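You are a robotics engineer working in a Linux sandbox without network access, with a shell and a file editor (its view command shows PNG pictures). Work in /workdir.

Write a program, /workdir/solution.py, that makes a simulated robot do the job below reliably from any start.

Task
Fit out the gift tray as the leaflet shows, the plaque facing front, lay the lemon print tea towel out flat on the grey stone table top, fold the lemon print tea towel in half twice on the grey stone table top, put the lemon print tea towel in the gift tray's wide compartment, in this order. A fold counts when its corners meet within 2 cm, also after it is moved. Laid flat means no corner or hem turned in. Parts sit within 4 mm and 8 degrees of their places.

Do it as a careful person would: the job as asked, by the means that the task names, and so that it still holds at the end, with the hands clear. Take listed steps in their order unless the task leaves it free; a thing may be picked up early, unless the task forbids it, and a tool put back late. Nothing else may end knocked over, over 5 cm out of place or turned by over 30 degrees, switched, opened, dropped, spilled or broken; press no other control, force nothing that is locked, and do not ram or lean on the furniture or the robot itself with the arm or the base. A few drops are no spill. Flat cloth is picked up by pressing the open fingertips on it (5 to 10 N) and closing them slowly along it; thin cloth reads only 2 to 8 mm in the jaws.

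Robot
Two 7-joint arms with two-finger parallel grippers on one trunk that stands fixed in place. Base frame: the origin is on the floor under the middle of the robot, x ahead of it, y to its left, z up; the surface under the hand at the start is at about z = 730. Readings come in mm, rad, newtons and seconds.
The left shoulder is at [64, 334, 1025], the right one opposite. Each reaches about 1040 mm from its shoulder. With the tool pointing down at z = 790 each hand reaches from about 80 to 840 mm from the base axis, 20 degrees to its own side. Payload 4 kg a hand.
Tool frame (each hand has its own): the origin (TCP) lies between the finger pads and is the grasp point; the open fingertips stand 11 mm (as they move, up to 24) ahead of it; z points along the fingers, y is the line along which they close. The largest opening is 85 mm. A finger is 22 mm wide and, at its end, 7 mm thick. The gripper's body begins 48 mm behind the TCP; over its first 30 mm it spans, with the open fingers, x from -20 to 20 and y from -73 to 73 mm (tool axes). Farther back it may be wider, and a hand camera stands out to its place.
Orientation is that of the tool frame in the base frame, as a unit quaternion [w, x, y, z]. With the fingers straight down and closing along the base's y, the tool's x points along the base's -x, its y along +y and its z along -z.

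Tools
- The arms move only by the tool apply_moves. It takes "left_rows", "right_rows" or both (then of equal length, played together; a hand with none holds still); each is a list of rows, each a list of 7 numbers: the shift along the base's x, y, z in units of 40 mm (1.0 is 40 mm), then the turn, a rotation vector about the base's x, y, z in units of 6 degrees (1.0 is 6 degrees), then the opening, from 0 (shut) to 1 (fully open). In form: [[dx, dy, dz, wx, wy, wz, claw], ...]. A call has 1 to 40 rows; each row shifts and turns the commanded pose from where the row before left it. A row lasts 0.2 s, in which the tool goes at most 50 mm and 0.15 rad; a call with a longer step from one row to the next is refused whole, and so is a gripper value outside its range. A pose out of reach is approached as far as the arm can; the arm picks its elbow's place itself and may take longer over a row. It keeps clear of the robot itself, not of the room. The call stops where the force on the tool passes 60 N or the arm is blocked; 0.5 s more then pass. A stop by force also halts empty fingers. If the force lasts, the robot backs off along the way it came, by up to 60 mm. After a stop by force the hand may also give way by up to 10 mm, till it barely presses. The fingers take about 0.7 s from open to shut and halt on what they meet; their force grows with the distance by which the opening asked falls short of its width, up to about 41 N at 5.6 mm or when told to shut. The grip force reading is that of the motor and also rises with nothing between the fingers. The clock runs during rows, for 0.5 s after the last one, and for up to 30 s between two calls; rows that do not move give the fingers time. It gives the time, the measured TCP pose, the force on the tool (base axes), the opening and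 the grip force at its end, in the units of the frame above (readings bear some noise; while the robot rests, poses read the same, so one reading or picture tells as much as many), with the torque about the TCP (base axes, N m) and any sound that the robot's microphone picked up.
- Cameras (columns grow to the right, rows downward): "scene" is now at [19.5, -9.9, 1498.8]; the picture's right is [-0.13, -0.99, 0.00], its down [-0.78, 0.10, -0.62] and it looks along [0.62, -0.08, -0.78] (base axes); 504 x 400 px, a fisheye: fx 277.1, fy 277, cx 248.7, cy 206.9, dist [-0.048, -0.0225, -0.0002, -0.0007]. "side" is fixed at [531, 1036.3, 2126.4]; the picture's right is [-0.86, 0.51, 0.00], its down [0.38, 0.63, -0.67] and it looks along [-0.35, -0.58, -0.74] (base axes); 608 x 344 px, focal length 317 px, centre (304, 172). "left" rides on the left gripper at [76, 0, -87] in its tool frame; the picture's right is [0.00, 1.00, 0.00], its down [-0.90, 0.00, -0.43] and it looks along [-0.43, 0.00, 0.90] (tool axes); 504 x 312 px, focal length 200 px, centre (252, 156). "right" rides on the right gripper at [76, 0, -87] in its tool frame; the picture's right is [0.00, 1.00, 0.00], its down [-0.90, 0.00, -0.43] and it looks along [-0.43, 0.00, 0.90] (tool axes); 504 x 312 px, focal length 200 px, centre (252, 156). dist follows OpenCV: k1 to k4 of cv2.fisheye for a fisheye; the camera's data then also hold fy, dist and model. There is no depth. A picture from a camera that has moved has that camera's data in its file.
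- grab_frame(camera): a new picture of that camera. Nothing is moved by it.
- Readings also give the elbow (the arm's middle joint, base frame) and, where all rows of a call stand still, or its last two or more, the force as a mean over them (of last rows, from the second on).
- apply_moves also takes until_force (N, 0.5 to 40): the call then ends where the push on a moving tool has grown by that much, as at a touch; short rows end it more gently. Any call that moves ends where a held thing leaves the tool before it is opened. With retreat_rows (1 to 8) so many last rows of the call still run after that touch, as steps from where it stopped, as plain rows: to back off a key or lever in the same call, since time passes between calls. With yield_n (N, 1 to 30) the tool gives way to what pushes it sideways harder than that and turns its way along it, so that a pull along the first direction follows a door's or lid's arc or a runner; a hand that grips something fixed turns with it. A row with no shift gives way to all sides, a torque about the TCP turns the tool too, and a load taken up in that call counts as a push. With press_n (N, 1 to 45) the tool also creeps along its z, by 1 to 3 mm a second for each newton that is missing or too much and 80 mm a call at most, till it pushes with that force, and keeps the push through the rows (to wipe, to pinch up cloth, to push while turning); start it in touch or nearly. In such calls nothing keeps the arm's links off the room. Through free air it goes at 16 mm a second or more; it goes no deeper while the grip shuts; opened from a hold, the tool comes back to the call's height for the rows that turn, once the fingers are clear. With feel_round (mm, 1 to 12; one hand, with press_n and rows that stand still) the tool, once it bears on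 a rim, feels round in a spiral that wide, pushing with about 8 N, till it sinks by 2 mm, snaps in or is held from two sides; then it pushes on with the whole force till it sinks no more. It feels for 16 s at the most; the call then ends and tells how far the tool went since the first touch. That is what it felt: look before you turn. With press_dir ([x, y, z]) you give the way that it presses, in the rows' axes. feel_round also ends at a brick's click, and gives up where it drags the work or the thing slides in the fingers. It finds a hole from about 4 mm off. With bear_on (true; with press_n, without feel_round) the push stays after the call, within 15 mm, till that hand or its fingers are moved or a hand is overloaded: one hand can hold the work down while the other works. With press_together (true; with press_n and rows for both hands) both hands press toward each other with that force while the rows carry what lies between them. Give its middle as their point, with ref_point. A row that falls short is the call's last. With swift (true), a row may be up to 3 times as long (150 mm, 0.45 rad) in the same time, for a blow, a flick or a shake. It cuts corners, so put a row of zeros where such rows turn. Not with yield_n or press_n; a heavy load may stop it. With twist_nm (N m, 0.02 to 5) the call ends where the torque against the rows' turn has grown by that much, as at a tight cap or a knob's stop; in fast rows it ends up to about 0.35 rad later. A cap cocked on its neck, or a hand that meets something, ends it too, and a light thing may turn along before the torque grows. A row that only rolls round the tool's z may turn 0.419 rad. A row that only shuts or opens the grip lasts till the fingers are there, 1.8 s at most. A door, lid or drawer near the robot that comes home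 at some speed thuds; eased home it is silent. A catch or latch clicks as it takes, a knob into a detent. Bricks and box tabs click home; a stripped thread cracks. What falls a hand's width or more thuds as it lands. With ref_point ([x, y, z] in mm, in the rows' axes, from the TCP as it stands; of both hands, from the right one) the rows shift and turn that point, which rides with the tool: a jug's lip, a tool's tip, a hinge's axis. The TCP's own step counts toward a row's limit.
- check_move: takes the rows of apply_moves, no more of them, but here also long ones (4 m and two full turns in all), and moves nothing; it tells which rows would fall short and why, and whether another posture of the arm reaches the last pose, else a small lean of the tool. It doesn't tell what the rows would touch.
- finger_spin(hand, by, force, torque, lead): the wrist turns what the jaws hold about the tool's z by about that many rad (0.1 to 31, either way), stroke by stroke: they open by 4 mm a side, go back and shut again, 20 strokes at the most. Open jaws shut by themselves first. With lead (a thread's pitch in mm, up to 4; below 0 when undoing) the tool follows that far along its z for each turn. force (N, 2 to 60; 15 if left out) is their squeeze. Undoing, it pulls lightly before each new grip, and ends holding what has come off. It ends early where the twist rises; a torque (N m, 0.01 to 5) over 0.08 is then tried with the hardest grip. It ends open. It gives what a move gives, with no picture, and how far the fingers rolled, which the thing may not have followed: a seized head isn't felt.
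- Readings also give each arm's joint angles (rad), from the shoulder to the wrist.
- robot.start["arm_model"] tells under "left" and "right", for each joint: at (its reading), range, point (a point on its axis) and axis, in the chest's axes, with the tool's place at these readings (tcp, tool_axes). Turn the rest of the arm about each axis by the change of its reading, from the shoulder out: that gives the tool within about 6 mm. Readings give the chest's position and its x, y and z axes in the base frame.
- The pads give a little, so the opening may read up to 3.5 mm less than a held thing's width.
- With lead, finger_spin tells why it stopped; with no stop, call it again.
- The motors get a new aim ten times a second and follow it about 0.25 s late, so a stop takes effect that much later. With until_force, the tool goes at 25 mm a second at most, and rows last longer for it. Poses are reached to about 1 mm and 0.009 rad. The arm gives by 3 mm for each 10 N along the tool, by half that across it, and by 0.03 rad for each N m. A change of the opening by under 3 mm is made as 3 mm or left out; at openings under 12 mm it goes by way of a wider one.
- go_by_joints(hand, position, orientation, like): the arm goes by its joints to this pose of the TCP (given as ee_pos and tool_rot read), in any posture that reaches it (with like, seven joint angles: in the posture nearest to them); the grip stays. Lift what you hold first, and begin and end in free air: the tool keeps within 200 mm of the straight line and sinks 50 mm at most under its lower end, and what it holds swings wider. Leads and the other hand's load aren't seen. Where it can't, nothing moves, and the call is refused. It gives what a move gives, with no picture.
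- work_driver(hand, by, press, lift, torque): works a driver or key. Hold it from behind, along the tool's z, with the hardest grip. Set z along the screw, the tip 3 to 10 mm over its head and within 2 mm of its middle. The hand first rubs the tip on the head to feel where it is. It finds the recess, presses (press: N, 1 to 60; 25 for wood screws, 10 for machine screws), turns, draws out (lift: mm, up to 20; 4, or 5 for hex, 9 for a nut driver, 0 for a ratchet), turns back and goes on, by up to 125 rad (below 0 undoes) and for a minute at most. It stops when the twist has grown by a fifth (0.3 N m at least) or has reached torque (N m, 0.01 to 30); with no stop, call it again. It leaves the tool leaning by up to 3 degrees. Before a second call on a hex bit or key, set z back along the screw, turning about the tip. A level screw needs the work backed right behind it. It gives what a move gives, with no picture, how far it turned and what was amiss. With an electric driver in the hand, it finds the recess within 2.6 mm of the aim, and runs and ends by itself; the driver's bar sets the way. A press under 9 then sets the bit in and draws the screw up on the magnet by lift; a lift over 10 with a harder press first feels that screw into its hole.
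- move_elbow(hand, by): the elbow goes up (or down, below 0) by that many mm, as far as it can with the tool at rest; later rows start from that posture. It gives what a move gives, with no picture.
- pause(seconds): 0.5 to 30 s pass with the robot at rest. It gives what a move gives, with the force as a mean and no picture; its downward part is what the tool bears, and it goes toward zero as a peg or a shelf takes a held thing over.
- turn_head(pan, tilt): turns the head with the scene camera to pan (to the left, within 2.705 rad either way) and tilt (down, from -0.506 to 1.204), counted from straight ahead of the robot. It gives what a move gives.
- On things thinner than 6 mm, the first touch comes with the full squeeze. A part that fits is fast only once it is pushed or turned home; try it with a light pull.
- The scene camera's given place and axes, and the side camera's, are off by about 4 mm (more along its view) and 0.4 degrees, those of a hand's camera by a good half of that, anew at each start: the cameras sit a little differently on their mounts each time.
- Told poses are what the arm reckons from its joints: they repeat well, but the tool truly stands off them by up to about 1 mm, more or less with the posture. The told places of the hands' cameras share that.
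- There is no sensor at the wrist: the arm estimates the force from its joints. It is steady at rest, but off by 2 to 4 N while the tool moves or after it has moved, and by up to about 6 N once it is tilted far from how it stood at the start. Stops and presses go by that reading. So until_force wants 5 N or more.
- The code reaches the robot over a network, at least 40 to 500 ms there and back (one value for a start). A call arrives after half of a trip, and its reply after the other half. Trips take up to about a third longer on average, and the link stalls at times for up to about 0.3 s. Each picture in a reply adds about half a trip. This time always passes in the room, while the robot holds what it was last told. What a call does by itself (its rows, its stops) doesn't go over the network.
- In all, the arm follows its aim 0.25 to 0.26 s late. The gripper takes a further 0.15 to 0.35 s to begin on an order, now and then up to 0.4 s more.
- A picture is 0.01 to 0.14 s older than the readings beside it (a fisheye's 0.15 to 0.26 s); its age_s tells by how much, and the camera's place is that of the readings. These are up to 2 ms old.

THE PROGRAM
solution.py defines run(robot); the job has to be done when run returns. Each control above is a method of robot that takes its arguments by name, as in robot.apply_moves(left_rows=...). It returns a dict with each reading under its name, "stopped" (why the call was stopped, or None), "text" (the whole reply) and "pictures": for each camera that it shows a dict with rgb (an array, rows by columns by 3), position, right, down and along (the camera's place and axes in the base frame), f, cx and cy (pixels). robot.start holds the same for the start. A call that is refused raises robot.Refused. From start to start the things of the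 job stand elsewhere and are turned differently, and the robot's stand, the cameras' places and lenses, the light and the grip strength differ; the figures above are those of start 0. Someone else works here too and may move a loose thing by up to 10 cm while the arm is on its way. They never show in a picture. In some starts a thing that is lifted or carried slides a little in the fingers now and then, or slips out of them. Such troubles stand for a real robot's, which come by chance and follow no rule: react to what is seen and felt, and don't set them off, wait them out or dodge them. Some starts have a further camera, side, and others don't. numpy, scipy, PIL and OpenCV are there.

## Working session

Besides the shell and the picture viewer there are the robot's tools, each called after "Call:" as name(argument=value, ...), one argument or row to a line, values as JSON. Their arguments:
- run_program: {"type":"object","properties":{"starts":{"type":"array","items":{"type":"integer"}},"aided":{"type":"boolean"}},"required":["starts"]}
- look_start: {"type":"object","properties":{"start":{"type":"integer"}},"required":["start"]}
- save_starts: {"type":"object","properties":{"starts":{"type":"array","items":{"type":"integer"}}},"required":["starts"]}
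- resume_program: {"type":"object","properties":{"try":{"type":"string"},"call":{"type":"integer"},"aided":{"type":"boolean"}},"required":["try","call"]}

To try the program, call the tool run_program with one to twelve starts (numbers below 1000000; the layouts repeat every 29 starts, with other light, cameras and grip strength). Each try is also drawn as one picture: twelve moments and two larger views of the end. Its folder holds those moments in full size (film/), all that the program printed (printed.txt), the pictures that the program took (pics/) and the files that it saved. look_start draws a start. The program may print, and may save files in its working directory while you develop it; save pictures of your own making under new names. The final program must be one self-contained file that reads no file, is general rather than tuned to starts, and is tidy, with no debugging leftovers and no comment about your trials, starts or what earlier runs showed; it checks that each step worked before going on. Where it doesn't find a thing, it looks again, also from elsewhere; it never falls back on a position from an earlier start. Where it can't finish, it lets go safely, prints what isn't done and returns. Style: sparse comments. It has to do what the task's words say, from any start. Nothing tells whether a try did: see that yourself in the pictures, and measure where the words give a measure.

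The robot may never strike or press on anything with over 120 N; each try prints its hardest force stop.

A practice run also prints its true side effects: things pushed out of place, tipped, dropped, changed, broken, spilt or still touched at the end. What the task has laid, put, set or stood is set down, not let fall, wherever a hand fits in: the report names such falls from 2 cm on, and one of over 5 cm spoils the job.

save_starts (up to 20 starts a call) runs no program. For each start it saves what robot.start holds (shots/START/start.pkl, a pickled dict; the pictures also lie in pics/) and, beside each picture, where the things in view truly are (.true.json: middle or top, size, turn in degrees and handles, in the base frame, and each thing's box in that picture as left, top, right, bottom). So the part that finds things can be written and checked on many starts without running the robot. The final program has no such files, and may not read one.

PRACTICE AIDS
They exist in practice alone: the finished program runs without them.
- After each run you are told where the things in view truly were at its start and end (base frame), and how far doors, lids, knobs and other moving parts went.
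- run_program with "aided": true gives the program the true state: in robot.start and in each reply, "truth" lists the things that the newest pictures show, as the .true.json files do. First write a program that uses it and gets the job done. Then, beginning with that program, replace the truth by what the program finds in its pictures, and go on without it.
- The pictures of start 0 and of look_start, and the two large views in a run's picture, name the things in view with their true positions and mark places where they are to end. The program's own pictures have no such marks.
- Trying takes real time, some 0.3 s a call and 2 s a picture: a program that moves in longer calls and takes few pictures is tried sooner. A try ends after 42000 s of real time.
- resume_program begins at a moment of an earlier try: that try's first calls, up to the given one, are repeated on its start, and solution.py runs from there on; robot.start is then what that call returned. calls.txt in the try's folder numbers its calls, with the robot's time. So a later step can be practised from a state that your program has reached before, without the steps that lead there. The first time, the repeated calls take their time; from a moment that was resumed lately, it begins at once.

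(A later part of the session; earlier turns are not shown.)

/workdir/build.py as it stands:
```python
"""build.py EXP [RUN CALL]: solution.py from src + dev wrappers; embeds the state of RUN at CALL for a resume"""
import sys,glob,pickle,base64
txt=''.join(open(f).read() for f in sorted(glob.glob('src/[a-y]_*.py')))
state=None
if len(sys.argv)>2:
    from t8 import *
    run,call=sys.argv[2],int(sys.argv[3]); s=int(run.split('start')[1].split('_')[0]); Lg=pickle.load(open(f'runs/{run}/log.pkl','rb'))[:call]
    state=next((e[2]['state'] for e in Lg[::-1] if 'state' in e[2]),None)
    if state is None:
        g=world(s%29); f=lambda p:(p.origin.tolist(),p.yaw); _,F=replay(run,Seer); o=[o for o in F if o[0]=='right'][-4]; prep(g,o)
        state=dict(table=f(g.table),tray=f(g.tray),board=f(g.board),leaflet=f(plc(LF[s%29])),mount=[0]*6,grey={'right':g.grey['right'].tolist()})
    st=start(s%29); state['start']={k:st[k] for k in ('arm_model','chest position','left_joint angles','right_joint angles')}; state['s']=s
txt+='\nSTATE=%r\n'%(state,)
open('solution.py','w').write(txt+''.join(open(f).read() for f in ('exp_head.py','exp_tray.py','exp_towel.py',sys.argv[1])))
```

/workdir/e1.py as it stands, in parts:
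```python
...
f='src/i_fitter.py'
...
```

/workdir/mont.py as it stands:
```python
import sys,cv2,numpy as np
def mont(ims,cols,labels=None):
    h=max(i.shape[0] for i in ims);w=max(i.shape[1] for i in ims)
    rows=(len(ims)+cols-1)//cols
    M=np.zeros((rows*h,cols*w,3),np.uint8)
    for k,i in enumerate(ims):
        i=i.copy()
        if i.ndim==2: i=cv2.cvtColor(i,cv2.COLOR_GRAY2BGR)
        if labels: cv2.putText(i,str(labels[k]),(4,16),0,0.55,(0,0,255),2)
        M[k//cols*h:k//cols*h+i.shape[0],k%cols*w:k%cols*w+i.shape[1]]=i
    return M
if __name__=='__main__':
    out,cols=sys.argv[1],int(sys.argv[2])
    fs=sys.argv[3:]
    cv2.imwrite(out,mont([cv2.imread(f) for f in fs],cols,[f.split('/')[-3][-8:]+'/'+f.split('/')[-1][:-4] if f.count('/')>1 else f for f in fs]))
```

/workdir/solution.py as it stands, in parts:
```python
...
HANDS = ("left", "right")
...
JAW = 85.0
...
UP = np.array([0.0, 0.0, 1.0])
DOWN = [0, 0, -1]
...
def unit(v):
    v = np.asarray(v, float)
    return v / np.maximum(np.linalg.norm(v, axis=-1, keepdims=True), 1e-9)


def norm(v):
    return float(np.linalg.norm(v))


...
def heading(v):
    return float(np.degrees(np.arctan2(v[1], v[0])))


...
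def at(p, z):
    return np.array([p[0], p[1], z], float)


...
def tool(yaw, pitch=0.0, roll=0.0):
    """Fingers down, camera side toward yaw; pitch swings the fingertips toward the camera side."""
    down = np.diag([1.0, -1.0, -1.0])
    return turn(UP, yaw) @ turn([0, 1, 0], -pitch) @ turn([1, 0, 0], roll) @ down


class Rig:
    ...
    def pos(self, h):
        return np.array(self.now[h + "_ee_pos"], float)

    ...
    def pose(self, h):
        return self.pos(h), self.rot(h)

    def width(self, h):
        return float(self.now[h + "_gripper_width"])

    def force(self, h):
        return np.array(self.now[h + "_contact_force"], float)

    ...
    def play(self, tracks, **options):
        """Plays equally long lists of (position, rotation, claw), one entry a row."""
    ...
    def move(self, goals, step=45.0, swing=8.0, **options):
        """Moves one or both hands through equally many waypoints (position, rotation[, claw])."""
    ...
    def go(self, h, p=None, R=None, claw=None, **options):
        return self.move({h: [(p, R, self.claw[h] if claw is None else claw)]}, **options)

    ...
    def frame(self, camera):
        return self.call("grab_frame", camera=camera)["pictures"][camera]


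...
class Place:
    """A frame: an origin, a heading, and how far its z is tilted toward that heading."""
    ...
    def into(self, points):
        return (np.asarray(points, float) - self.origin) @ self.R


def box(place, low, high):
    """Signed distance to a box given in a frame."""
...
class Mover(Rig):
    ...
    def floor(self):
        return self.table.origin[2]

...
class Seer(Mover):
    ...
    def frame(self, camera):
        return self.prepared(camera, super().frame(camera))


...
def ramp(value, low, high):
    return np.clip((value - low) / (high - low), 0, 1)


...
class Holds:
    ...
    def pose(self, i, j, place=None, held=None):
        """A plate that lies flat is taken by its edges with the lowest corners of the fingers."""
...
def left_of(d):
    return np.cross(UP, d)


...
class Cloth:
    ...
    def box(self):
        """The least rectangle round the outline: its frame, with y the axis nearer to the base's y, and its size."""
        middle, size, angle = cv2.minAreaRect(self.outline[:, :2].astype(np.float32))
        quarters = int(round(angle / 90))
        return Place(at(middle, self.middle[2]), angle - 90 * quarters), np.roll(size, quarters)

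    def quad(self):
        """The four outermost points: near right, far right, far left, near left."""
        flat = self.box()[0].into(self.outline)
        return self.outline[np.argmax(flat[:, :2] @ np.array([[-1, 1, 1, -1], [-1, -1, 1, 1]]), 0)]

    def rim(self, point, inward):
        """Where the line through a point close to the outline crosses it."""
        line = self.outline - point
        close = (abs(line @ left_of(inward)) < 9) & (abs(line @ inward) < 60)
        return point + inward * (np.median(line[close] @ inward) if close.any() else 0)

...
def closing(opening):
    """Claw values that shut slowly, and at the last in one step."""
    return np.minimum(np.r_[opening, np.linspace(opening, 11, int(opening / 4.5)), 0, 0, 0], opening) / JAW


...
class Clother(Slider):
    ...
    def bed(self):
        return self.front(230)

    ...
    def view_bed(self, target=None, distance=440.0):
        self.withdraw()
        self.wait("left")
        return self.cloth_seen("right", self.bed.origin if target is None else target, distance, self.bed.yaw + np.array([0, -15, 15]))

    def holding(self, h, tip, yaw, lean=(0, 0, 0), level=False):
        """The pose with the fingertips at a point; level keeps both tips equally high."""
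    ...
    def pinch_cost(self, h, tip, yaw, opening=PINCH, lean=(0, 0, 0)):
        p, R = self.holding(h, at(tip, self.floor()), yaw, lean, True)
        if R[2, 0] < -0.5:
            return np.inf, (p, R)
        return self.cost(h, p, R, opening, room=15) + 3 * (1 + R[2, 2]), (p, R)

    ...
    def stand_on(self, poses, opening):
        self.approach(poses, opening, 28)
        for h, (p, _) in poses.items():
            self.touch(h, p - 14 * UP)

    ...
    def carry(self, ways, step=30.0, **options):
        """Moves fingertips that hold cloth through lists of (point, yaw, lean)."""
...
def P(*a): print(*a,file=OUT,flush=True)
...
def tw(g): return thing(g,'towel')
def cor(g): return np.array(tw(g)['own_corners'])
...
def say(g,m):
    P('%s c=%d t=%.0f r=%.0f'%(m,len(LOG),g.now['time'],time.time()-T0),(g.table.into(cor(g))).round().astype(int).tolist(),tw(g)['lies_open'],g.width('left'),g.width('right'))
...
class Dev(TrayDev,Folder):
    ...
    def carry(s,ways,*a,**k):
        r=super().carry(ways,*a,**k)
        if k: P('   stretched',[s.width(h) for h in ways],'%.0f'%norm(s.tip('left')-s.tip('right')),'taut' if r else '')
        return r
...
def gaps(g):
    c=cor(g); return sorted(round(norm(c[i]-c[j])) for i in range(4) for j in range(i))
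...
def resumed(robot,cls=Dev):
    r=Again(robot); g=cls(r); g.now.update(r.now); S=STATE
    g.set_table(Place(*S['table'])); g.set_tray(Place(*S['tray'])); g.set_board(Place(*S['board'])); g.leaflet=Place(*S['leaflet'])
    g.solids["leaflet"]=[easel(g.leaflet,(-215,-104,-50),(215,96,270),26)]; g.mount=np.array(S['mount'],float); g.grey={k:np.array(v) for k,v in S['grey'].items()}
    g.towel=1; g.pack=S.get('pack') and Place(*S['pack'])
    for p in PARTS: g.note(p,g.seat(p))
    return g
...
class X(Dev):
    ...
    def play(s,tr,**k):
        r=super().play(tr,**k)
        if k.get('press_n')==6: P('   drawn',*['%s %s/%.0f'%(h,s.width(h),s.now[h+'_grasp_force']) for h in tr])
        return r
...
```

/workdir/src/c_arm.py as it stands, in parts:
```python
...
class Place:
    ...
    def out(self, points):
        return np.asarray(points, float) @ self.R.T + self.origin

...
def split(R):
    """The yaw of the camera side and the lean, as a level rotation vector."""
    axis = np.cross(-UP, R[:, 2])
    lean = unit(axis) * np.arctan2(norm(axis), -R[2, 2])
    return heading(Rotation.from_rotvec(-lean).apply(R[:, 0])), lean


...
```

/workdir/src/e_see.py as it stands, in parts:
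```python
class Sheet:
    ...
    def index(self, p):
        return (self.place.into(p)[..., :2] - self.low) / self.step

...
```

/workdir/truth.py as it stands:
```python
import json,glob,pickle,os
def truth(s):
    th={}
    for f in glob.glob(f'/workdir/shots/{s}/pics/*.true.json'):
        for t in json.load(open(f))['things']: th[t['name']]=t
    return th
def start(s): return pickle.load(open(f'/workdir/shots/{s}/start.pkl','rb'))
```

View /workdir/runs/035_start130/film.png

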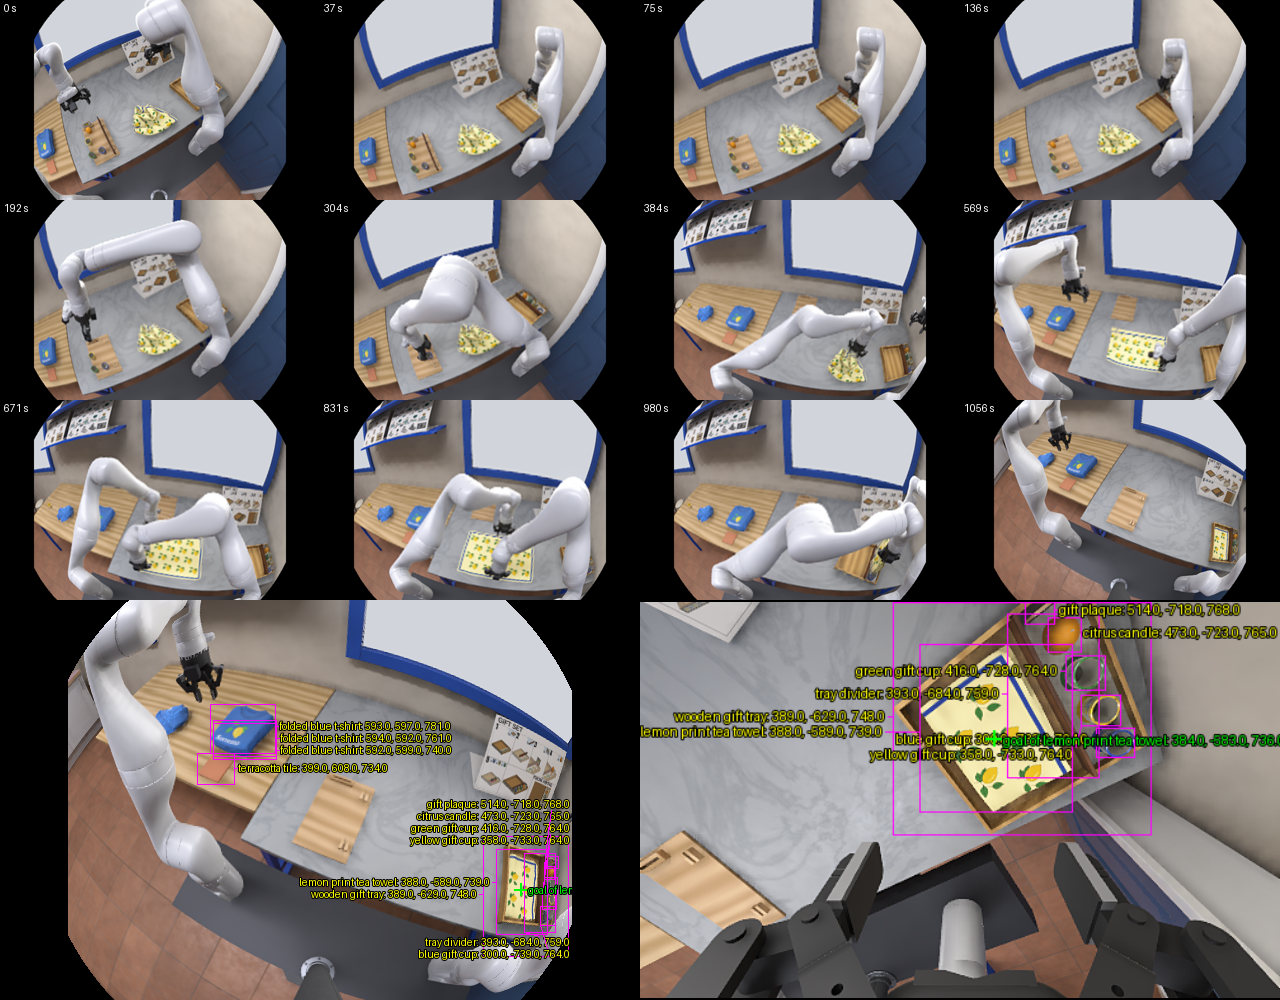

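```bash
cd /workdir && grep -n "def tip_ahead" -A4 src/c_arm.py; grep -n "^TIP\|^INSET\|^LONG\|^SHORT\|SHORT =" src/*.py; grep -n "def joined" -A4 src/c_arm.py; grep -n "def split" -A6 src/c_arm.py; grep -n "def eased" -A22 src/c_arm.py; grep -n "def quad" -A42 src/t_cloth.py | cut -d- -f2-; cat sn.py; python3 - <<'E'
import pickle
for s in (130,133,139):
    L=pickle.load(open(f'runs/035_start{s}/log.pkl','rb')); out=[]
    for i,e in enumerate(L):
        if e[0]=='grab_frame':
            for o in e[2].get('truth') or []:
                if 'tea towel' in o['name'] and 'top_z' in o: out.append((i+1,o['top_z']-730))
    print(s,out[-26:])
E
```

```text
59:def tip_ahead(opening):
60-    return 11 + 13.5 * np.sqrt(max(1 - (opening / JAW) ** 2.2, 0))
61-
62-
63-def hand_balls(opening):
src/s_slide.py:3:TIP = 23.0
src/t_cloth.py:3:LONG, SHORT = 450.0, 318.0
83:def joined(yaw, lean):
84-    return Rotation.from_rotvec(lean).as_matrix() @ tool(yaw)
85-
86-
87-class Arm:
76:def split(R):
77-    """The yaw of the camera side and the lean, as a level rotation vector."""
78-    axis = np.cross(-UP, R[:, 2])
79-    lean = unit(axis) * np.arctan2(norm(axis), -R[2, 2])
80-    return heading(Rotation.from_rotvec(-lean).apply(R[:, 0])), lean
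81-
82-
124:    def eased(self, point, R, ahead=0.0, axis=None, most=76):
125-        """The pose that puts a point this far ahead of the TCP in its place, leant from R no more than is needed."""
126-        axis = direction(self.azimuth(point) - 90) if axis is None else axis
127-        leans = np.arange(-most, most + 1, 2.0)
128-        Rs = Rotation.from_rotvec(np.radians(leans)[:, None] * axis).as_matrix() @ R
129-        ps = point - ahead * Rs[..., 2]
130-        k = np.argmin(np.maximum(self.strain(ps, Rs), 0.5) + np.abs(leans) / 2000)
131-        return ps[k], Rs[k]
132-
133-    def bend(self, p, R):
134-        """Above 0 where the hand is bent down from the forearm."""
135-        wrist = p - HAND_LENGTH * R[:, 2]
136-        return np.cross(unit(wrist - self.elbow(wrist)), R[:, 2]) @ direction(self.azimuth(wrist) + 90)
137-
138-    def between(self, a, b):
139-        """Poses between a and b that keep the wrist off the shoulder, and its joints off their ends."""
140-        ends = []
141-        for p, R in (a, b):
142-            wrist = p - HAND_LENGTH * R[:, 2]
143-            yaw, lean = split(turn(UP, -self.azimuth(wrist)) @ R)
144-            ends.append(np.r_[wrist[:2] - self.shoulder[:2], p[2], lean[:2], yaw, min(norm((wrist - self.shoulder)[:2]), 360)])
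145-        poses = self.through(ends)
146-        if len({self.bend(*pose) > 0 for pose in [a, b] + poses}) > 1:
140:    def quad(self):
        """The four outermost points: near right, far right, far left, near left."""
        flat = self.box()[0].into(self.outline)
        return self.outline[np.argmax(flat[:, :2] @ np.array([[-1, 1, 1, -1], [-1, -1, 1, 1]]), 0)]

    def rim(self, point, inward):
        """Where the line through a point close to the outline crosses it."""
        line = self.outline - point
        close = (abs(line @ left_of(inward)) < 9) & (abs(line @ inward) < 60)
        return point + inward * (np.median(line[close] @ inward) if close.any() else 0)

    def across(self, a, b, inset):
        """On the line through two points close to the outline, the two that lie this far within it."""
        return np.array([self.rim(p, unit(q - p)) + inset * unit(q - p) for p, q in ((a, b), (b, a))])

    def blunt(self, corner):
        """How far a corner stays behind the point where its two hems would meet."""
        n = len(self.outline)
        a, b = (self.outline[(corner.index + run) % n].mean(0) for run in (np.arange(8, 24), -np.arange(8, 24)))
        normals = np.array([left_of(corner.onward), left_of(corner.back)])[:, :2]
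        meet = np.linalg.lstsq(normals, [normals[0] @ a[:2], normals[1] @ b[:2]], rcond=None)[0]
        return float((corner.tip[:2] - meet) @ corner.inward[:2])

    def is_open(self):
        return len(self.corners) == 4 and self.hemmed.mean() > 0.9 and self.area > 0.6 * LONG * SHORT

    def gathers(self):
        """For an open towel: by how much its most gathered side is short, and two points between which to pull that out."""
        tips = np.array([corner.tip - self.blunt(corner) * corner.inward for corner in self.corners])
        sides = np.linalg.norm(np.roll(tips, -1, 0) - tips, axis=1)
        short = np.maximum(np.roll([LONG, SHORT] * 2, int(sides[1::2].sum() > sides[::2].sum())) - sides, 1)
        k = short.argmax()
        a, b, c, d = np.roll(tips, -k, 0)
        share = max(short[k - 2] / (short[k] + short[k - 2]), 0.1)
        return short[k], self.across(a + share * (d - a), b + share * (c - b), 10)

    def lies_flat(self, slack=9.0):
        return self.is_open() and self.hemmed.mean() > 0.98 and max(map(self.blunt, self.corners)) < 10 and self.gathers()[0] < slack
"""sn.py scale cols RUN:start:call[:side] ... -> v/b.png; side l/r picks that hand's picture of the snap ending at call"""
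from lib import *
ims=[];lab=[]
for a in sys.argv[3:]:
    r,s,c,*h=a.split(':'); run=f'{r}_start{s}'; L=pickle.load(open(f'runs/{run}/log.pkl','rb'))
    fs=[f for f in sorted(glob.glob(f'runs/{run}/pics/*.png')) if not os.path.basename(f).startswith('000')]
    idx=[i+1 for i,e in enumerate(L) if e[0]=='grab_frame']; fs=fs[-len(idx):]; c=int(c)-(h==['l'])
    im=cv2.imread(fs[idx.index(c)])[40:260,72:432]; k=float(sys.argv[1]); ims.append(cv2.resize(im,None,fx=k,fy=k,interpolation=cv2.INTER_AREA)); lab.append(a)
cv2.imwrite('v/b.png',mont(ims,int(sys.argv[2]),lab))
130 [(298, 13.0), (311, 15.0), (313, 15.0), (332, 20.0), (334, 20.0), (343, 11.0), (345, 11.0), (360, 15.0), (362, 15.0), (370, 24.0), (371, 24.0), (375, 35.0), (376, 35.0), (382, 21.0), (384, 21.0), (396, 21.0), (399, 21.0), (405, 24.0), (406, 24.0), (410, 40.0), (411, 40.0), (420, 26.0), (423, 26.0), (434, 25.0), (436, 25.0), (446, 25.0)]
133 [(253, 31.0), (268, 22.0), (286, 34.0), (288, 34.0), (303, 22.0), (307, 22.0), (318, 9.0), (320, 9.0), (335, 15.0), (345, 27.0), (346, 27.0), (350, 34.0), (351, 34.0), (357, 21.0), (359, 21.0), (371, 21.0), (374, 21.0), (380, 25.0), (381, 25.0), (385, 61.0), (386, 60.0), (392, 60.0), (395, 60.0), (406, 60.0), (408, 60.0), (418, 60.0)]
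139 [(237, 45.0), (239, 45.0), (256, 35.0), (258, 35.0), (273, 27.0), (275, 27.0), (284, 10.0), (286, 10.0), (301, 10.0), (320, 29.0), (321, 29.0), (325, 35.0), (326, 36.0), (332, 25.0), (334, 25.0), (347, 25.0), (350, 25.0), (356, 24.0), (357, 24.0), (361, 89.0), (362, 89.0), (373, 88.0), (375, 88.0), (386, 87.0), (388, 87.0), (398, 87.0)]
```

```bash
cd /workdir && cat > x8.py <<'E'
def snaps(g,m=''):
    for h in HANDS: g.frame(h)
    say(g,m); P('   ',gaps(g),tw(g)['top_z'],[L(g.force(h),0) for h in HANDS],[g.now[h+'_grasp_force'] for h in HANDS])
class X(Dev):
    def edge_pose(s,h,clamp,out,yaw,gap,tilt):
        """inner pad at clamp"""
        lean=np.radians(tilt)*left_of(out)
        return s.holding(h,at(clamp+out*gap/2,s.floor()),yaw,lean,True)
    def edge_pinch(s,clamps,out,yaws,opening,drop=3.0):
        tilt=np.degrees(drop/(opening+7)); pose=lambda h,gap:s.edge_pose(h,clamps[h],out,yaws[h],gap,tilt)
        s.stand_on({h:pose(h,opening) for h in clamps},opening)
        P('low',[(L(s.aim[h][1][:,1]@out,2),L(s.aim[h][1][2,1],3),L(s.pos(h)[2]-730)) for h in clamps])
        claws=closing(opening); lag=np.r_[claws[0],claws[:-1]]
        s.play({h:[(at(pose(h,max(g*JAW,6))[0],s.aim[h][0][2]),s.aim[h][1],c) for g,c in zip(lag,claws)] for h in clamps},press_n=9,press_dir=DOWN)
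@guarded
def run(robot):
    g=resumed(robot,X); cloth=g.view_bed(g.bed.origin,380); g.pack=Place(cloth.middle,90)
    a,b,c,d=cloth.quad(); P(L(g.table.into(cloth.quad()),0))
    out=-left_of(unit(c-b)); along=unit(c-b); opening=48; depth=41
    rims={h:cloth.rim(e,-out) for h,e in (('right',b+22*along),('left',c-22*along))}
    far={h:cloth.rim(e,out) for h,e in (('right',a+22*along),('left',d-22*along))}
    clamps={h:rims[h]-depth*out for h in rims}
    yaws={'right':heading(out)-90,'left':heading(out)+90}
    P('cost',[g.pinch_cost(h,clamps[h],yaws[h])[0] for h in HANDS],L(out,2))
    g.edge_pinch(clamps,out,yaws,opening); snaps(g,'held')
    n={h:norm(rims[h]-far[h]) for h in rims}; r=n['left']/2-depth
    ax=-left_of(out)
    def stop(h,x,z,roll):
        mid=(rims[h]+far[h])/2; return (at(mid+unit(rims[h]-far[h])*x,g.floor()+z),yaws[h],np.radians(roll)*ax)
    arc=lambda A:{h:[stop(h,(r-2)*np.cos(np.radians(t))-20*np.sin(np.radians(t))**2*0,(r-22)*np.sin(np.radians(t))+8*min(1,t/30),45*ramp(t,30,150)) for t in A] for h in HANDS}
    g.carry(arc([10,25,45,65,90]),20); snaps(g,'up')
    g.carry(arc([110,130,150,165,175]),20); snaps(g,'laid')
    upper={h:R[:,1]*np.sign(R[2,1]) for h,(_,R) in g.aim.items()}
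    g.play({h:[(p+t*9*upper[h],R,26/JAW) for t in (0,0.01,0.6,1)] for h,(p,R) in g.aim.items()})
    g.move({h:[(p-40*R[:,2]+z*UP,R) for z in (0,50)] for h,(p,R) in g.aim.items()},step=15); snaps(g,'off')
    cloth=g.view_bed(g.pack.origin,300); P('FOLD2',cloth.box()[1].round(),gaps(g))
E
grep -n "def left_of" -A2 src/*.py; grep -n "def ramp" -A2 src/*.py; python3 build.py x8.py 022_start66 297 && python3 -m py_compile solution.py
```

```text
src/t_cloth.py:7:def left_of(d):
src/t_cloth.py-8-    return np.cross(UP, d)
src/t_cloth.py-9-
src/f_fit.py:10:def ramp(value, low, high):
src/f_fit.py-11-    return np.clip((value - low) / (high - low), 0, 1)
src/f_fit.py-12-
```

Call:
resume_program(
  try="022_start66",
  call=297,
  aided=true,
)

```text
start 66: the program ran to its end; ended at 669 s after 32 calls; force stops 0; side effects: none; picture: runs/036_start66/film.png
truly, at the start (base frame, mm): wooden gift tray middle [508.0, -489.0, 748.0], turned -85.0 degrees; tray divider middle [437.0, 225.0, 761.0], turned -87.0 degrees; blue gift cup middle [381.0, 287.0, 764.0], turned -87.0 degrees; yellow gift cup middle [433.0, 340.0, 764.0], turned -87.0 degrees; green gift cup middle [362.0, 355.0, 764.0], turned -169.0 degrees; citrus candle middle [491.0, 320.0, 764.0], turned -92.0 degrees; gift plaque middle [554.0, 319.0, 768.0], turned -87.0 degrees; lemon print tea towel middle [445.0, -79.0, 749.0], its own corners [[531.0, -48.0, 731.0], [384.0, 27.0, 731.0], [411.0, -221.0, 731.0], [568.0, -87.0, 736.0]], 30% lying open; grey stone table top top [663.0, -63.0, 730.0], turned 92.0 degrees; gift tray's wide compartment top [504.0, -444.0, 736.0], turned -85.0 degrees; cup board middle [433.0, 285.0, 740.0], turned -87.0 degrees
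truly, at the end (base frame, mm): wooden gift tray middle [504.0, -493.0, 748.0], turned -85.0 degrees; tray divider middle [508.0, -547.0, 759.0], turned -85.0 degrees; blue gift cup middle [416.0, -602.0, 764.0], turned 128.0 degrees; yellow gift cup middle [473.0, -596.0, 764.0], turned -172.0 degrees; green gift cup middle [531.0, -592.0, 764.0], turned 15.0 degrees; citrus candle middle [589.0, -587.0, 765.0], turned 137.0 degrees; gift plaque middle [628.0, -583.0, 768.0], turned -85.0 degrees; lemon print tea towel middle [421.0, -22.0, 734.0], its own corners [[347.0, -124.0, 736.0], [400.0, -106.0, 741.0], [345.0, -129.0, 731.0], [350.0, -131.0, 735.0]], 26% lying open; grey stone table top top [663.0, -63.0, 730.0], turned 92.0 degrees; gift tray's wide compartment top [500.0, -447.0, 736.0], turned -85.0 degrees
```

```bash
cd /workdir; cat runs/036_start66/out.txt | cut -c1-200; cat > sa.py <<'E'
"""sa.py RUN scale cols [first [last]]: all grabbed pictures of a run"""
from lib import *
run=sys.argv[1]; L=pickle.load(open(f'runs/{run}/log.pkl','rb'))
fs=[f for f in sorted(glob.glob(f'runs/{run}/pics/*.png')) if not os.path.basename(f).startswith('000')]
idx=[i+1 for i,e in enumerate(L) if e[0]=='grab_frame']; fs=fs[-len(idx):]; k=float(sys.argv[2])
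lo,hi=(int(sys.argv[4]) if len(sys.argv)>4 else 0),(int(sys.argv[5]) if len(sys.argv)>5 else 9999)
sel=[(f,c) for f,c in zip(fs,idx) if lo<=c<=hi]
cv2.imwrite('v/b.png',mont([cv2.resize(cv2.imread(f)[20:260,72:432],None,fx=k,fy=k,interpolation=cv2.INTER_AREA) for f,c in sel],int(sys.argv[3]),[f'{c} {f[-9:-4]}' for f,c in sel]))
E
python3 sa.py 036_start66 1 4
```

```text
S1r a=0.50 n=2 c=3 t=618 r=1232 [[400, -48, 2], [395, -48, 1], [81, -48, 1], [86, -50, 4]] 0.51 84.8 85.2
[[85.0, -47.0, 0.0], [397.0, -50.0, 0.0], [395.0, 166.0, 0.0], [86.0, 168.0, 0.0]]
cost [np.float64(0.0), np.float64(0.0)] [1.0, 0.04, -0.0]
low [(-1.0, 0.054, 22.8), (1.0, -0.05, 22.6)]
held c=11 t=637 r=1281 [[363, -46, 9], [364, -44, 1], [87, -50, 1], [92, -52, 4]] 0.46 4.8 4.0
    [6, 8, 271, 273, 276, 277] 756.0 [[1.0, -2.0, 8.0], [1.0, -0.0, 8.0]] [41.8, 15.5]
up c=14 t=640 r=1301 [[235, -46, 100], [239, -43, 92], [76, -50, 1], [81, -52, 4]] 0.31 4.8 3.6
    [6, 9, 181, 182, 187, 188] 843.0 [[0.0, -3.0, 1.0], [0.0, 3.0, 2.0]] [41.4, 13.2]
laid c=17 t=645 r=1330 [[128, -42, 22], [130, -40, 13], [73, -56, 1], [78, -58, 4]] 0.26 4.8 3.6
    [6, 9, 56, 56, 61, 61] 767.0 [[1.0, -2.0, 2.0], [-2.0, 2.0, 7.0]] [41.4, 13.9]
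off c=21 t=651 r=1361 [[79, -51, 6], [132, -35, 11], [77, -56, 1], [82, -58, 5]] 0.26 25.6 26.4
    [7, 7, 8, 56, 56, 60] 754.0 [[1.0, 0.0, 2.0], [-0.0, -2.0, 2.0]] [0.1, 0.1]
S2r a=0.26 n=1 c=31 t=669 r=1381 [[79, -51, 6], [132, -35, 11], [77, -56, 1], [82, -58, 5]] 0.26 85.2 85.2
FOLD2 [161. 238.] [7, 7, 8, 56, 56, 60]
```

View /workdir/v/b.png

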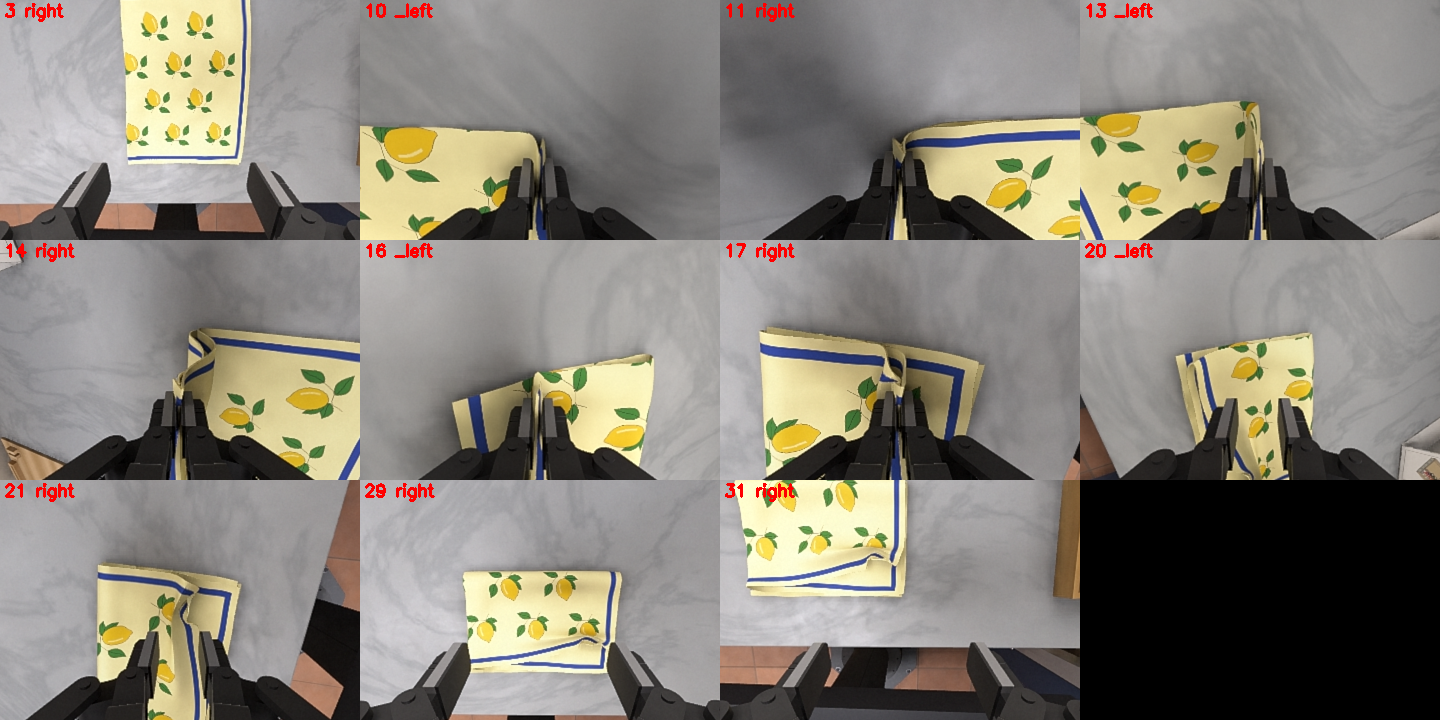

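```bash
cd /workdir && cat > sz.py <<'E'
"""sz.py RUN scale cols call:x0,y0,x1,y1 ...: crops (in the coordinates of sa.py's tiles)"""
from lib import *
run=sys.argv[1]; L=pickle.load(open(f'runs/{run}/log.pkl','rb'))
fs=[f for f in sorted(glob.glob(f'runs/{run}/pics/*.png')) if not os.path.basename(f).startswith('000')]
idx=[i+1 for i,e in enumerate(L) if e[0]=='grab_frame']; fs=fs[-len(idx):]; k=float(sys.argv[2]); ims=[]
for a in sys.argv[4:]:
    c,b=a.split(':'); x,y=map(int,b.split(',')); x+=72;y+=20
    ims.append(cv2.resize(cv2.imread(fs[idx.index(int(c))])[y-45:y+45,x-55:x+55],None,fx=k,fy=k,interpolation=cv2.INTER_CUBIC))
cv2.imwrite('v/b.png',mont(ims,int(sys.argv[3]),sys.argv[4:]))
E
python3 sz.py 036_start66 3.5 3 11:180,150 14:205,120 17:175,130 21:190,120 29:220,160 31:135,65
```

```text
(no output)
```

View /workdir/v/b.png

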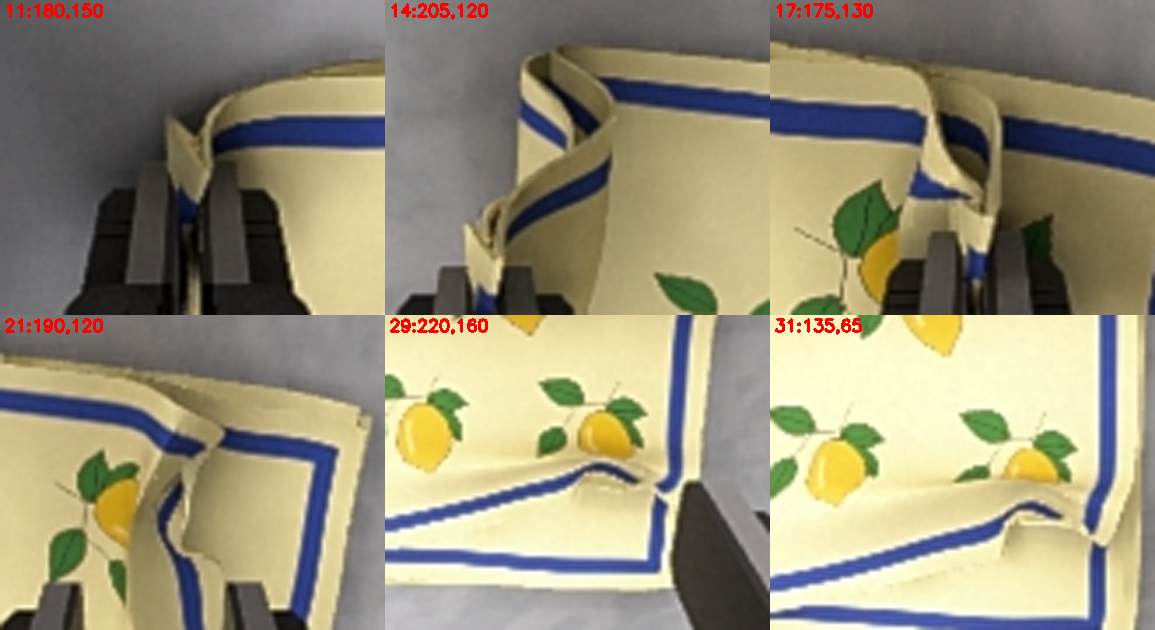

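```bash
cd /workdir && cat > x8.py <<'E'
def snaps(g,m=''):
    g.frame('right')
    P(m,(g.table.into(cor(g))).round().astype(int).tolist(),gaps(g),tw(g)['top_z']-730,['%s/%.0f'%(g.width(h),g.now[h+'_grasp_force']) for h in HANDS])
class X(Dev):
    def edge_pose(s,h,clamp,out,yaw,gap,tilt):
        lean=np.radians(tilt)*left_of(out)
        return s.holding(h,at(clamp+out*gap/2,s.floor()),yaw,lean,True)
    def edge_pinch(s,clamps,out,yaws,opening,shut,drop=3.0):
        tilt=np.degrees(drop/(opening+7)); pose=lambda h,gap:s.edge_pose(h,clamps[h],out,yaws[h],gap,tilt)
        s.stand_on({h:pose(h,opening) for h in clamps},opening)
        claws=np.maximum(closing(opening),shut/JAW); lag=np.r_[claws[0],claws[:-1]]
        s.play({h:[(at(pose(h,max(g*JAW,6))[0],s.aim[h][0][2]),s.aim[h][1],c) for g,c in zip(lag,claws)] for h in clamps},press_n=8,press_dir=DOWN)
def trial(g,depth,shut,wide,roll,zend):
    cloth=g.view_bed(g.bed.origin,380); g.pack=Place(cloth.middle,90)
    a,b,c,d=cloth.quad()
    out=-left_of(unit(c-b)); along=unit(c-b); opening=depth+7
    rims={h:cloth.rim(e,-out) for h,e in (('right',b+INS*along),('left',c-22*along))}
    far={h:cloth.rim(e,out) for h,e in (('right',a+INS*along),('left',d-22*along))}
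    clamps={h:rims[h]-depth*out for h in rims}
    yaws={'right':heading(out)-90,'left':heading(out)+90}
    g.edge_pinch(clamps,out,yaws,opening,shut); snaps(g,'held')
    n={h:norm(rims[h]-far[h]) for h in rims}; r=n['left']/2-depth
    ax=-left_of(out)
    def stop(h,x,z,roll):
        mid=(rims[h]+far[h])/2; return (at(mid+unit(rims[h]-far[h])*x,g.floor()+z),yaws[h],np.radians(roll)*ax)
    arc=lambda A:{h:[stop(h,(r+2)*np.cos(np.radians(t)),(r-22-zend/2)*np.sin(np.radians(t))+zend*t/180,roll*ramp(t,30,150)) for t in A] for h in HANDS}
    g.carry(arc([10,25,45,65,90]),20); snaps(g,'up')
    g.carry(arc([110,130,150,165,180]),20); snaps(g,'laid')
    upper={h:R[:,1]*np.sign(R[2,1]) for h,(_,R) in g.aim.items()}
    g.play({h:[(p+t*(wide-shut)/2*upper[h],R,wide/JAW) for t in (0,0.2,0.6,1,1,1)] for h,(p,R) in g.aim.items()}); snaps(g,'open')
    g.move({h:[(p-40*R[:,2]+z*UP,R) for z in (0,50)] for h,(p,R) in g.aim.items()},step=15); snaps(g,'off')
    g.go('right',g.pos('right')+[110,0,0],tool(yaws['right'])); snaps(g,'top')
INS=18
@guarded
def run(robot):
    trial(resumed(robot,X),*PARAMS)
E
cat > ex.sh <<'E'
(cat $1; echo "PARAMS=$2") > x_.py; python3 build.py x_.py ${3:-022_start66} ${4:-297} && python3 -m py_compile solution.py
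E
cat > rs.sh <<'E'
r=$(ls runs | tail -1); grep -v '^S[0-9]' runs/$r/out.txt | sed 's/, /,/g' | cut -c1-170
python3 - $r "$@" <<'F'
from lib import *
run=sys.argv[1]; n=int(sys.argv[2]) if len(sys.argv)>2 else 6
fs=[f for f in sorted(glob.glob(f'runs/{run}/pics/*.png')) if not os.path.basename(f).startswith('000')][-n:]
cv2.imwrite('v/b.png',mont([cv2.resize(cv2.imread(f)[80:220,172:332],None,fx=1.5,fy=1.5,interpolation=cv2.INTER_CUBIC) for f in fs],6,['']*len(fs)))
F
E
bash ex.sh x8.py 41,5.5,55,45,18
```

```text
(no output)
```

Call:
resume_program(
  try="022_start66",
  call=297,
  aided=true,
)

```text
start 66: the program ran to its end; ended at 643 s after 14 calls; force stops 0; side effects: gt towel is still touched; picture: runs/037_start66/film.png
truly, at the start (base frame, mm): wooden gift tray middle [508.0, -489.0, 748.0], turned -85.0 degrees; tray divider middle [437.0, 225.0, 761.0], turned -87.0 degrees; blue gift cup middle [381.0, 287.0, 764.0], turned -87.0 degrees; yellow gift cup middle [433.0, 340.0, 764.0], turned -87.0 degrees; green gift cup middle [362.0, 355.0, 764.0], turned -169.0 degrees; citrus candle middle [491.0, 320.0, 764.0], turned -92.0 degrees; gift plaque middle [554.0, 319.0, 768.0], turned -87.0 degrees; lemon print tea towel middle [445.0, -79.0, 749.0], its own corners [[531.0, -48.0, 731.0], [384.0, 27.0, 731.0], [411.0, -221.0, 731.0], [568.0, -87.0, 736.0]], 30% lying open; grey stone table top top [663.0, -63.0, 730.0], turned 92.0 degrees; gift tray's wide compartment top [504.0, -444.0, 736.0], turned -85.0 degrees; cup board middle [433.0, 285.0, 740.0], turned -87.0 degrees
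truly, at the end (base frame, mm): wooden gift tray middle [504.0, -493.0, 748.0], turned -85.0 degrees; tray divider middle [508.0, -547.0, 759.0], turned -85.0 degrees; lemon print tea towel middle [444.0, -20.0, 746.0], its own corners [[446.0, -121.0, 813.0], [450.0, -120.0, 803.0], [354.0, -124.0, 731.0], [359.0, -125.0, 734.0]], 28% lying open; grey stone table top top [663.0, -63.0, 730.0], turned 92.0 degrees; gift tray's wide compartment top [500.0, -447.0, 736.0], turned -85.0 degrees
```

```bash
cd /workdir && bash rs.sh
```

```text
held [[363,-53,10],[363,-49,1],[87,-51,1],[92,-52,4]] [6,10,271,271,276,276] 26.0 ['6.0/14','5.6/6']
up [[238,-53,93],[242,-50,82],[87,-51,1],[92,-52,4]] [6,12,169,171,175,177] 105.0 ['14.8/0','5.2/4']
  ! 13 ['stopped in row 7 (left hand): the held thing left the tool; the commanded pose is now the measured one']
^
  File "solution.py",line 2230,in carry
    r=super().carry(ways,*a,**k)
  File "solution.py",line 1874,in carry
    stopped = self.move(self.posed(ways),step=step,**options)
  File "solution.py",line 150,in move
    return self.play(tracks,**options)
           ~~~~~~~~~^^^^^^^^^^^^^^^^^^^
  File "solution.py",line 128,in play
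    raise Slipped("a thing slips out of the fingers")
<run_path>.Slipped: a thing slips out of the fingers
```

View /workdir/v/b.png

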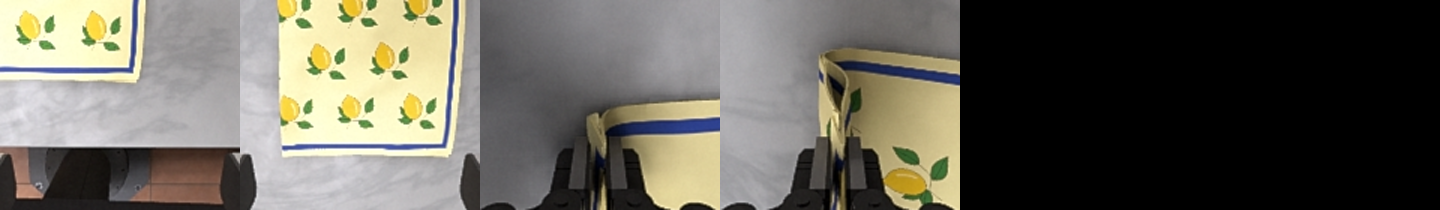

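```bash
cd /workdir && python3 - <<'E'
import pickle
L=pickle.load(open('runs/037_start66/log.pkl','rb'))
for i,e in enumerate(L[7:],8):
    a=e[1]; print(i,e[0],e[2].get('time'),[round(r[6]*85,1) for r in a.get('left_rows',[])],[(e[2].get(h+'_gripper_width'),e[2].get(h+'_grasp_force')) for h in ('left','right')], e[2]['text'].split('\n')[0][:150])
E
```

```text
8 apply_moves 632.6 [48.0] [(48.0, 0.2), (48.4, 0.4)] time: 632.6
9 apply_moves 636.7 [48.0, 48.0, 43.9, 39.8, 35.7, 31.6, 27.4, 23.3, 19.2, 15.1, 11.0, 5.5, 5.5, 5.5] [(6.0, 14.5), (5.6, 6.0)] time: 636.7
10 grab_frame None [] [(None, None), (None, None)] taken
11 apply_moves 640.5 [5.5, 5.5, 5.5, 5.5, 5.5, 5.5, 5.5, 5.5, 5.5, 5.5, 5.5] [(14.8, 0.0), (5.2, 3.7)] time: 640.5
12 grab_frame None [] [(None, None), (None, None)] taken
13 apply_moves 642.8 [5.5, 5.5, 5.5, 5.5, 5.5, 5.5, 5.5, 5.5, 5.5, 5.5, 5.5, 5.5, 5.5, 5.5] [(6.0, 0.0), (5.2, 3.3)] time: 642.8
```

```bash
cd /workdir && sed -i 's/\[-450:\]/[-200:]/' exp_head.py && bash ex.sh x8.py 41,0,55,45,18
```

```text
(no output)
```

Call:
resume_program(
  try="022_start66",
  call=297,
  aided=true,
)

```text
start 66: the program ran to its end; ended at 654 s after 23 calls; force stops 0; side effects: none; picture: runs/038_start66/film.png
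truly, at the start (base frame, mm): wooden gift tray middle [508.0, -489.0, 748.0], turned -85.0 degrees; tray divider middle [437.0, 225.0, 761.0], turned -87.0 degrees; blue gift cup middle [381.0, 287.0, 764.0], turned -87.0 degrees; yellow gift cup middle [433.0, 340.0, 764.0], turned -87.0 degrees; green gift cup middle [362.0, 355.0, 764.0], turned -169.0 degrees; citrus candle middle [491.0, 320.0, 764.0], turned -92.0 degrees; gift plaque middle [554.0, 319.0, 768.0], turned -87.0 degrees; lemon print tea towel middle [445.0, -79.0, 749.0], its own corners [[531.0, -48.0, 731.0], [384.0, 27.0, 731.0], [411.0, -221.0, 731.0], [568.0, -87.0, 736.0]], 30% lying open; grey stone table top top [663.0, -63.0, 730.0], turned 92.0 degrees; gift tray's wide compartment top [504.0, -444.0, 736.0], turned -85.0 degrees; cup board middle [433.0, 285.0, 740.0], turned -87.0 degrees
truly, at the end (base frame, mm): wooden gift tray middle [504.0, -493.0, 748.0], turned -85.0 degrees; tray divider middle [508.0, -547.0, 759.0], turned -85.0 degrees; lemon print tea towel middle [407.0, -17.0, 735.0], its own corners [[323.0, -116.0, 735.0], [373.0, -106.0, 749.0], [332.0, -122.0, 731.0], [336.0, -124.0, 732.0]], 26% lying open; grey stone table top top [663.0, -63.0, 730.0], turned 92.0 degrees; gift tray's wide compartment top [500.0, -447.0, 736.0], turned -85.0 degrees
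```

```bash
cd /workdir && bash rs.sh
```

```text
held [[363,-48,7],[363,-46,1],[89,-51,1],[94,-53,4]] [6,6,269,269,274,274] 26.0 ['4.8/42','4.0/14']
up [[238,-49,91],[242,-46,83],[78,-51,1],[83,-53,4]] [6,9,178,178,184,184] 105.0 ['4.4/42','3.6/11']
laid [[125,-47,21],[126,-45,12],[63,-46,1],[67,-47,4]] [5,9,60,60,64,65] 36.0 ['4.4/42','3.6/12']
open [[147,-26,26],[135,-29,21],[64,-48,1],[68,-49,4]] [5,13,72,76,85,89] 43.0 ['55.2/1','55.6/0']
off [[55,-42,5],[105,-34,19],[64,-48,1],[68,-50,2]] [5,12,16,45,48,53] 26.0 ['55.2/0','55.6/0']
top [[55,-42,5],[105,-34,19],[64,-48,1],[68,-50,2]] [5,12,16,45,48,53] 26.0 ['55.2/0','55.6/0']
```

View /workdir/v/b.png

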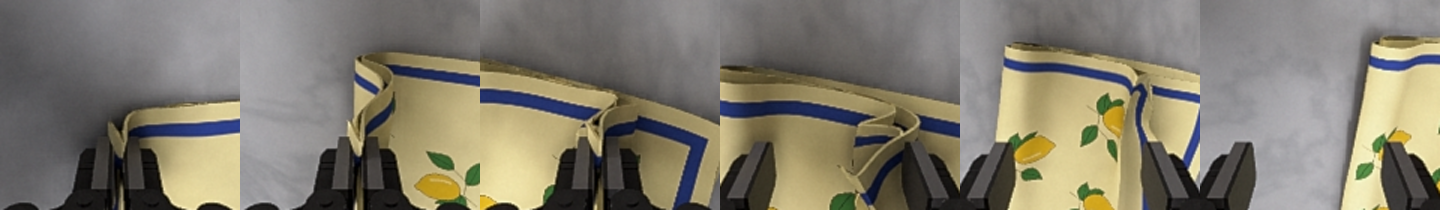

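```bash
cd /workdir && python3 - <<'E'
t=open('x8.py').read()
t=t[:t.index('def trial')]+'''def trial(g,depth,zrev,zend,stop_at):
    cloth=g.view_bed(g.bed.origin,380); g.pack=Place(cloth.middle,90)
    a,b,c,d=cloth.quad()
    out=left_of(unit(d-a)); along=unit(d-a); opening=depth+7
    rims={h:cloth.rim(e,-out) for h,e in (('right',a+INS*along),('left',d-22*along))}
    clamps={h:rims[h]-depth*out for h in rims}
    yaws={'right':heading(out)+90,'left':heading(out)-90}
    g.edge_pinch(clamps,out,yaws,opening,0); snaps(g,'held')
    H=312-depth; r=156-depth
    way=lambda path:{h:[(at(rims[h]-(x+30)*out,g.floor()+z),yaws[h],np.zeros(3)) for x,z in path] for h in HANDS}
    g.carry(way([(depth,15),(depth+20,100),(depth+20,H-30),(20,H+10),(-25,H+30)]+[(-30,H+30)]*5),24); snaps(g,'hung')
    X0=H-zrev+8
    g.carry(way([(-25,H+15),(25,H-20),(X0,zrev)]),20); snaps(g,'half')
    c0=X0-6; R=c0-stop_at
    g.carry(way([(c0-R*np.sin(t),zend+(zrev-zend)*np.cos(t)) for t in np.radians([15,30,45,60,75,90])]),20); snaps(g,'laid')
    g.play({h:[(p+t*22*out,R,opening/JAW*c) for t,c in ((0,0.4),(0.3,0.7),(0.7,1),(1,1),(1,1))] for h,(p,R) in g.aim.items()}); snaps(g,'open')
    g.move({h:[(p+z*UP,R) for z in (15,60)] for h,(p,R) in g.aim.items()},step=15); snaps(g,'off')
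INS=18
@guarded
def run(robot):
    trial(resumed(robot,X),*PARAMS)
'''
open('x9.py','w').write(t)
E
bash ex.sh x9.py 41,120,10,41
```

```text
(no output)
```

Call:
resume_program(
  try="022_start66",
  call=297,
  aided=true,
)

```text
start 66: the program ran to its end; ended at 655 s after 21 calls; force stops 0; side effects: none; picture: runs/039_start66/film.png
truly, at the start (base frame, mm): wooden gift tray middle [508.0, -489.0, 748.0], turned -85.0 degrees; tray divider middle [437.0, 225.0, 761.0], turned -87.0 degrees; blue gift cup middle [381.0, 287.0, 764.0], turned -87.0 degrees; yellow gift cup middle [433.0, 340.0, 764.0], turned -87.0 degrees; green gift cup middle [362.0, 355.0, 764.0], turned -169.0 degrees; citrus candle middle [491.0, 320.0, 764.0], turned -92.0 degrees; gift plaque middle [554.0, 319.0, 768.0], turned -87.0 degrees; lemon print tea towel middle [445.0, -79.0, 749.0], its own corners [[531.0, -48.0, 731.0], [384.0, 27.0, 731.0], [411.0, -221.0, 731.0], [568.0, -87.0, 736.0]], 30% lying open; grey stone table top top [663.0, -63.0, 730.0], turned 92.0 degrees; gift tray's wide compartment top [504.0, -444.0, 736.0], turned -85.0 degrees; cup board middle [433.0, 285.0, 740.0], turned -87.0 degrees
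truly, at the end (base frame, mm): wooden gift tray middle [504.0, -493.0, 748.0], turned -85.0 degrees; tray divider middle [508.0, -547.0, 759.0], turned -85.0 degrees; citrus candle middle [589.0, -587.0, 765.0], turned 137.0 degrees; gift plaque middle [628.0, -583.0, 768.0], turned -85.0 degrees; lemon print tea towel middle [427.0, -19.0, 737.0], its own corners [[360.0, -133.0, 731.0], [334.0, -116.0, 733.0], [409.0, -119.0, 739.0], [389.0, -124.0, 745.0]], 26% lying open; grey stone table top top [663.0, -63.0, 730.0], turned 92.0 degrees; gift tray's wide compartment top [500.0, -447.0, 736.0], turned -85.0 degrees
```

```bash
cd /workdir && bash rs.sh
```

```text
held [[394,-52,2],[389,-52,1],[119,-44,1],[119,-46,7]] [5,6,270,270,275,275] 25.0 ['4.0/41','6.0/23']
hung [[95,-50,22],[86,-40,21],[81,-47,296],[81,-49,302]] [6,13,274,275,280,281] 319.0 ['4.0/42','5.2/41']
half [[113,-55,1],[87,-39,4],[271,-49,114],[270,-51,120]] [6,30,195,197,214,217] 138.0 ['4.0/42','5.2/42']
laid [[102,-65,1],[76,-46,4],[154,-46,7],[153,-48,13]] [6,33,54,55,78,78] 31.0 ['4.4/42','5.2/42']
open [[92,-60,1],[66,-42,3],[141,-48,8],[123,-51,18]] [21,31,37,51,59,75] 29.0 ['48.0/0','48.0/0']
off [[92,-60,1],[66,-42,3],[141,-48,9],[121,-52,15]] [21,31,33,52,57,75] 28.0 ['48.0/0','48.0/0']
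```

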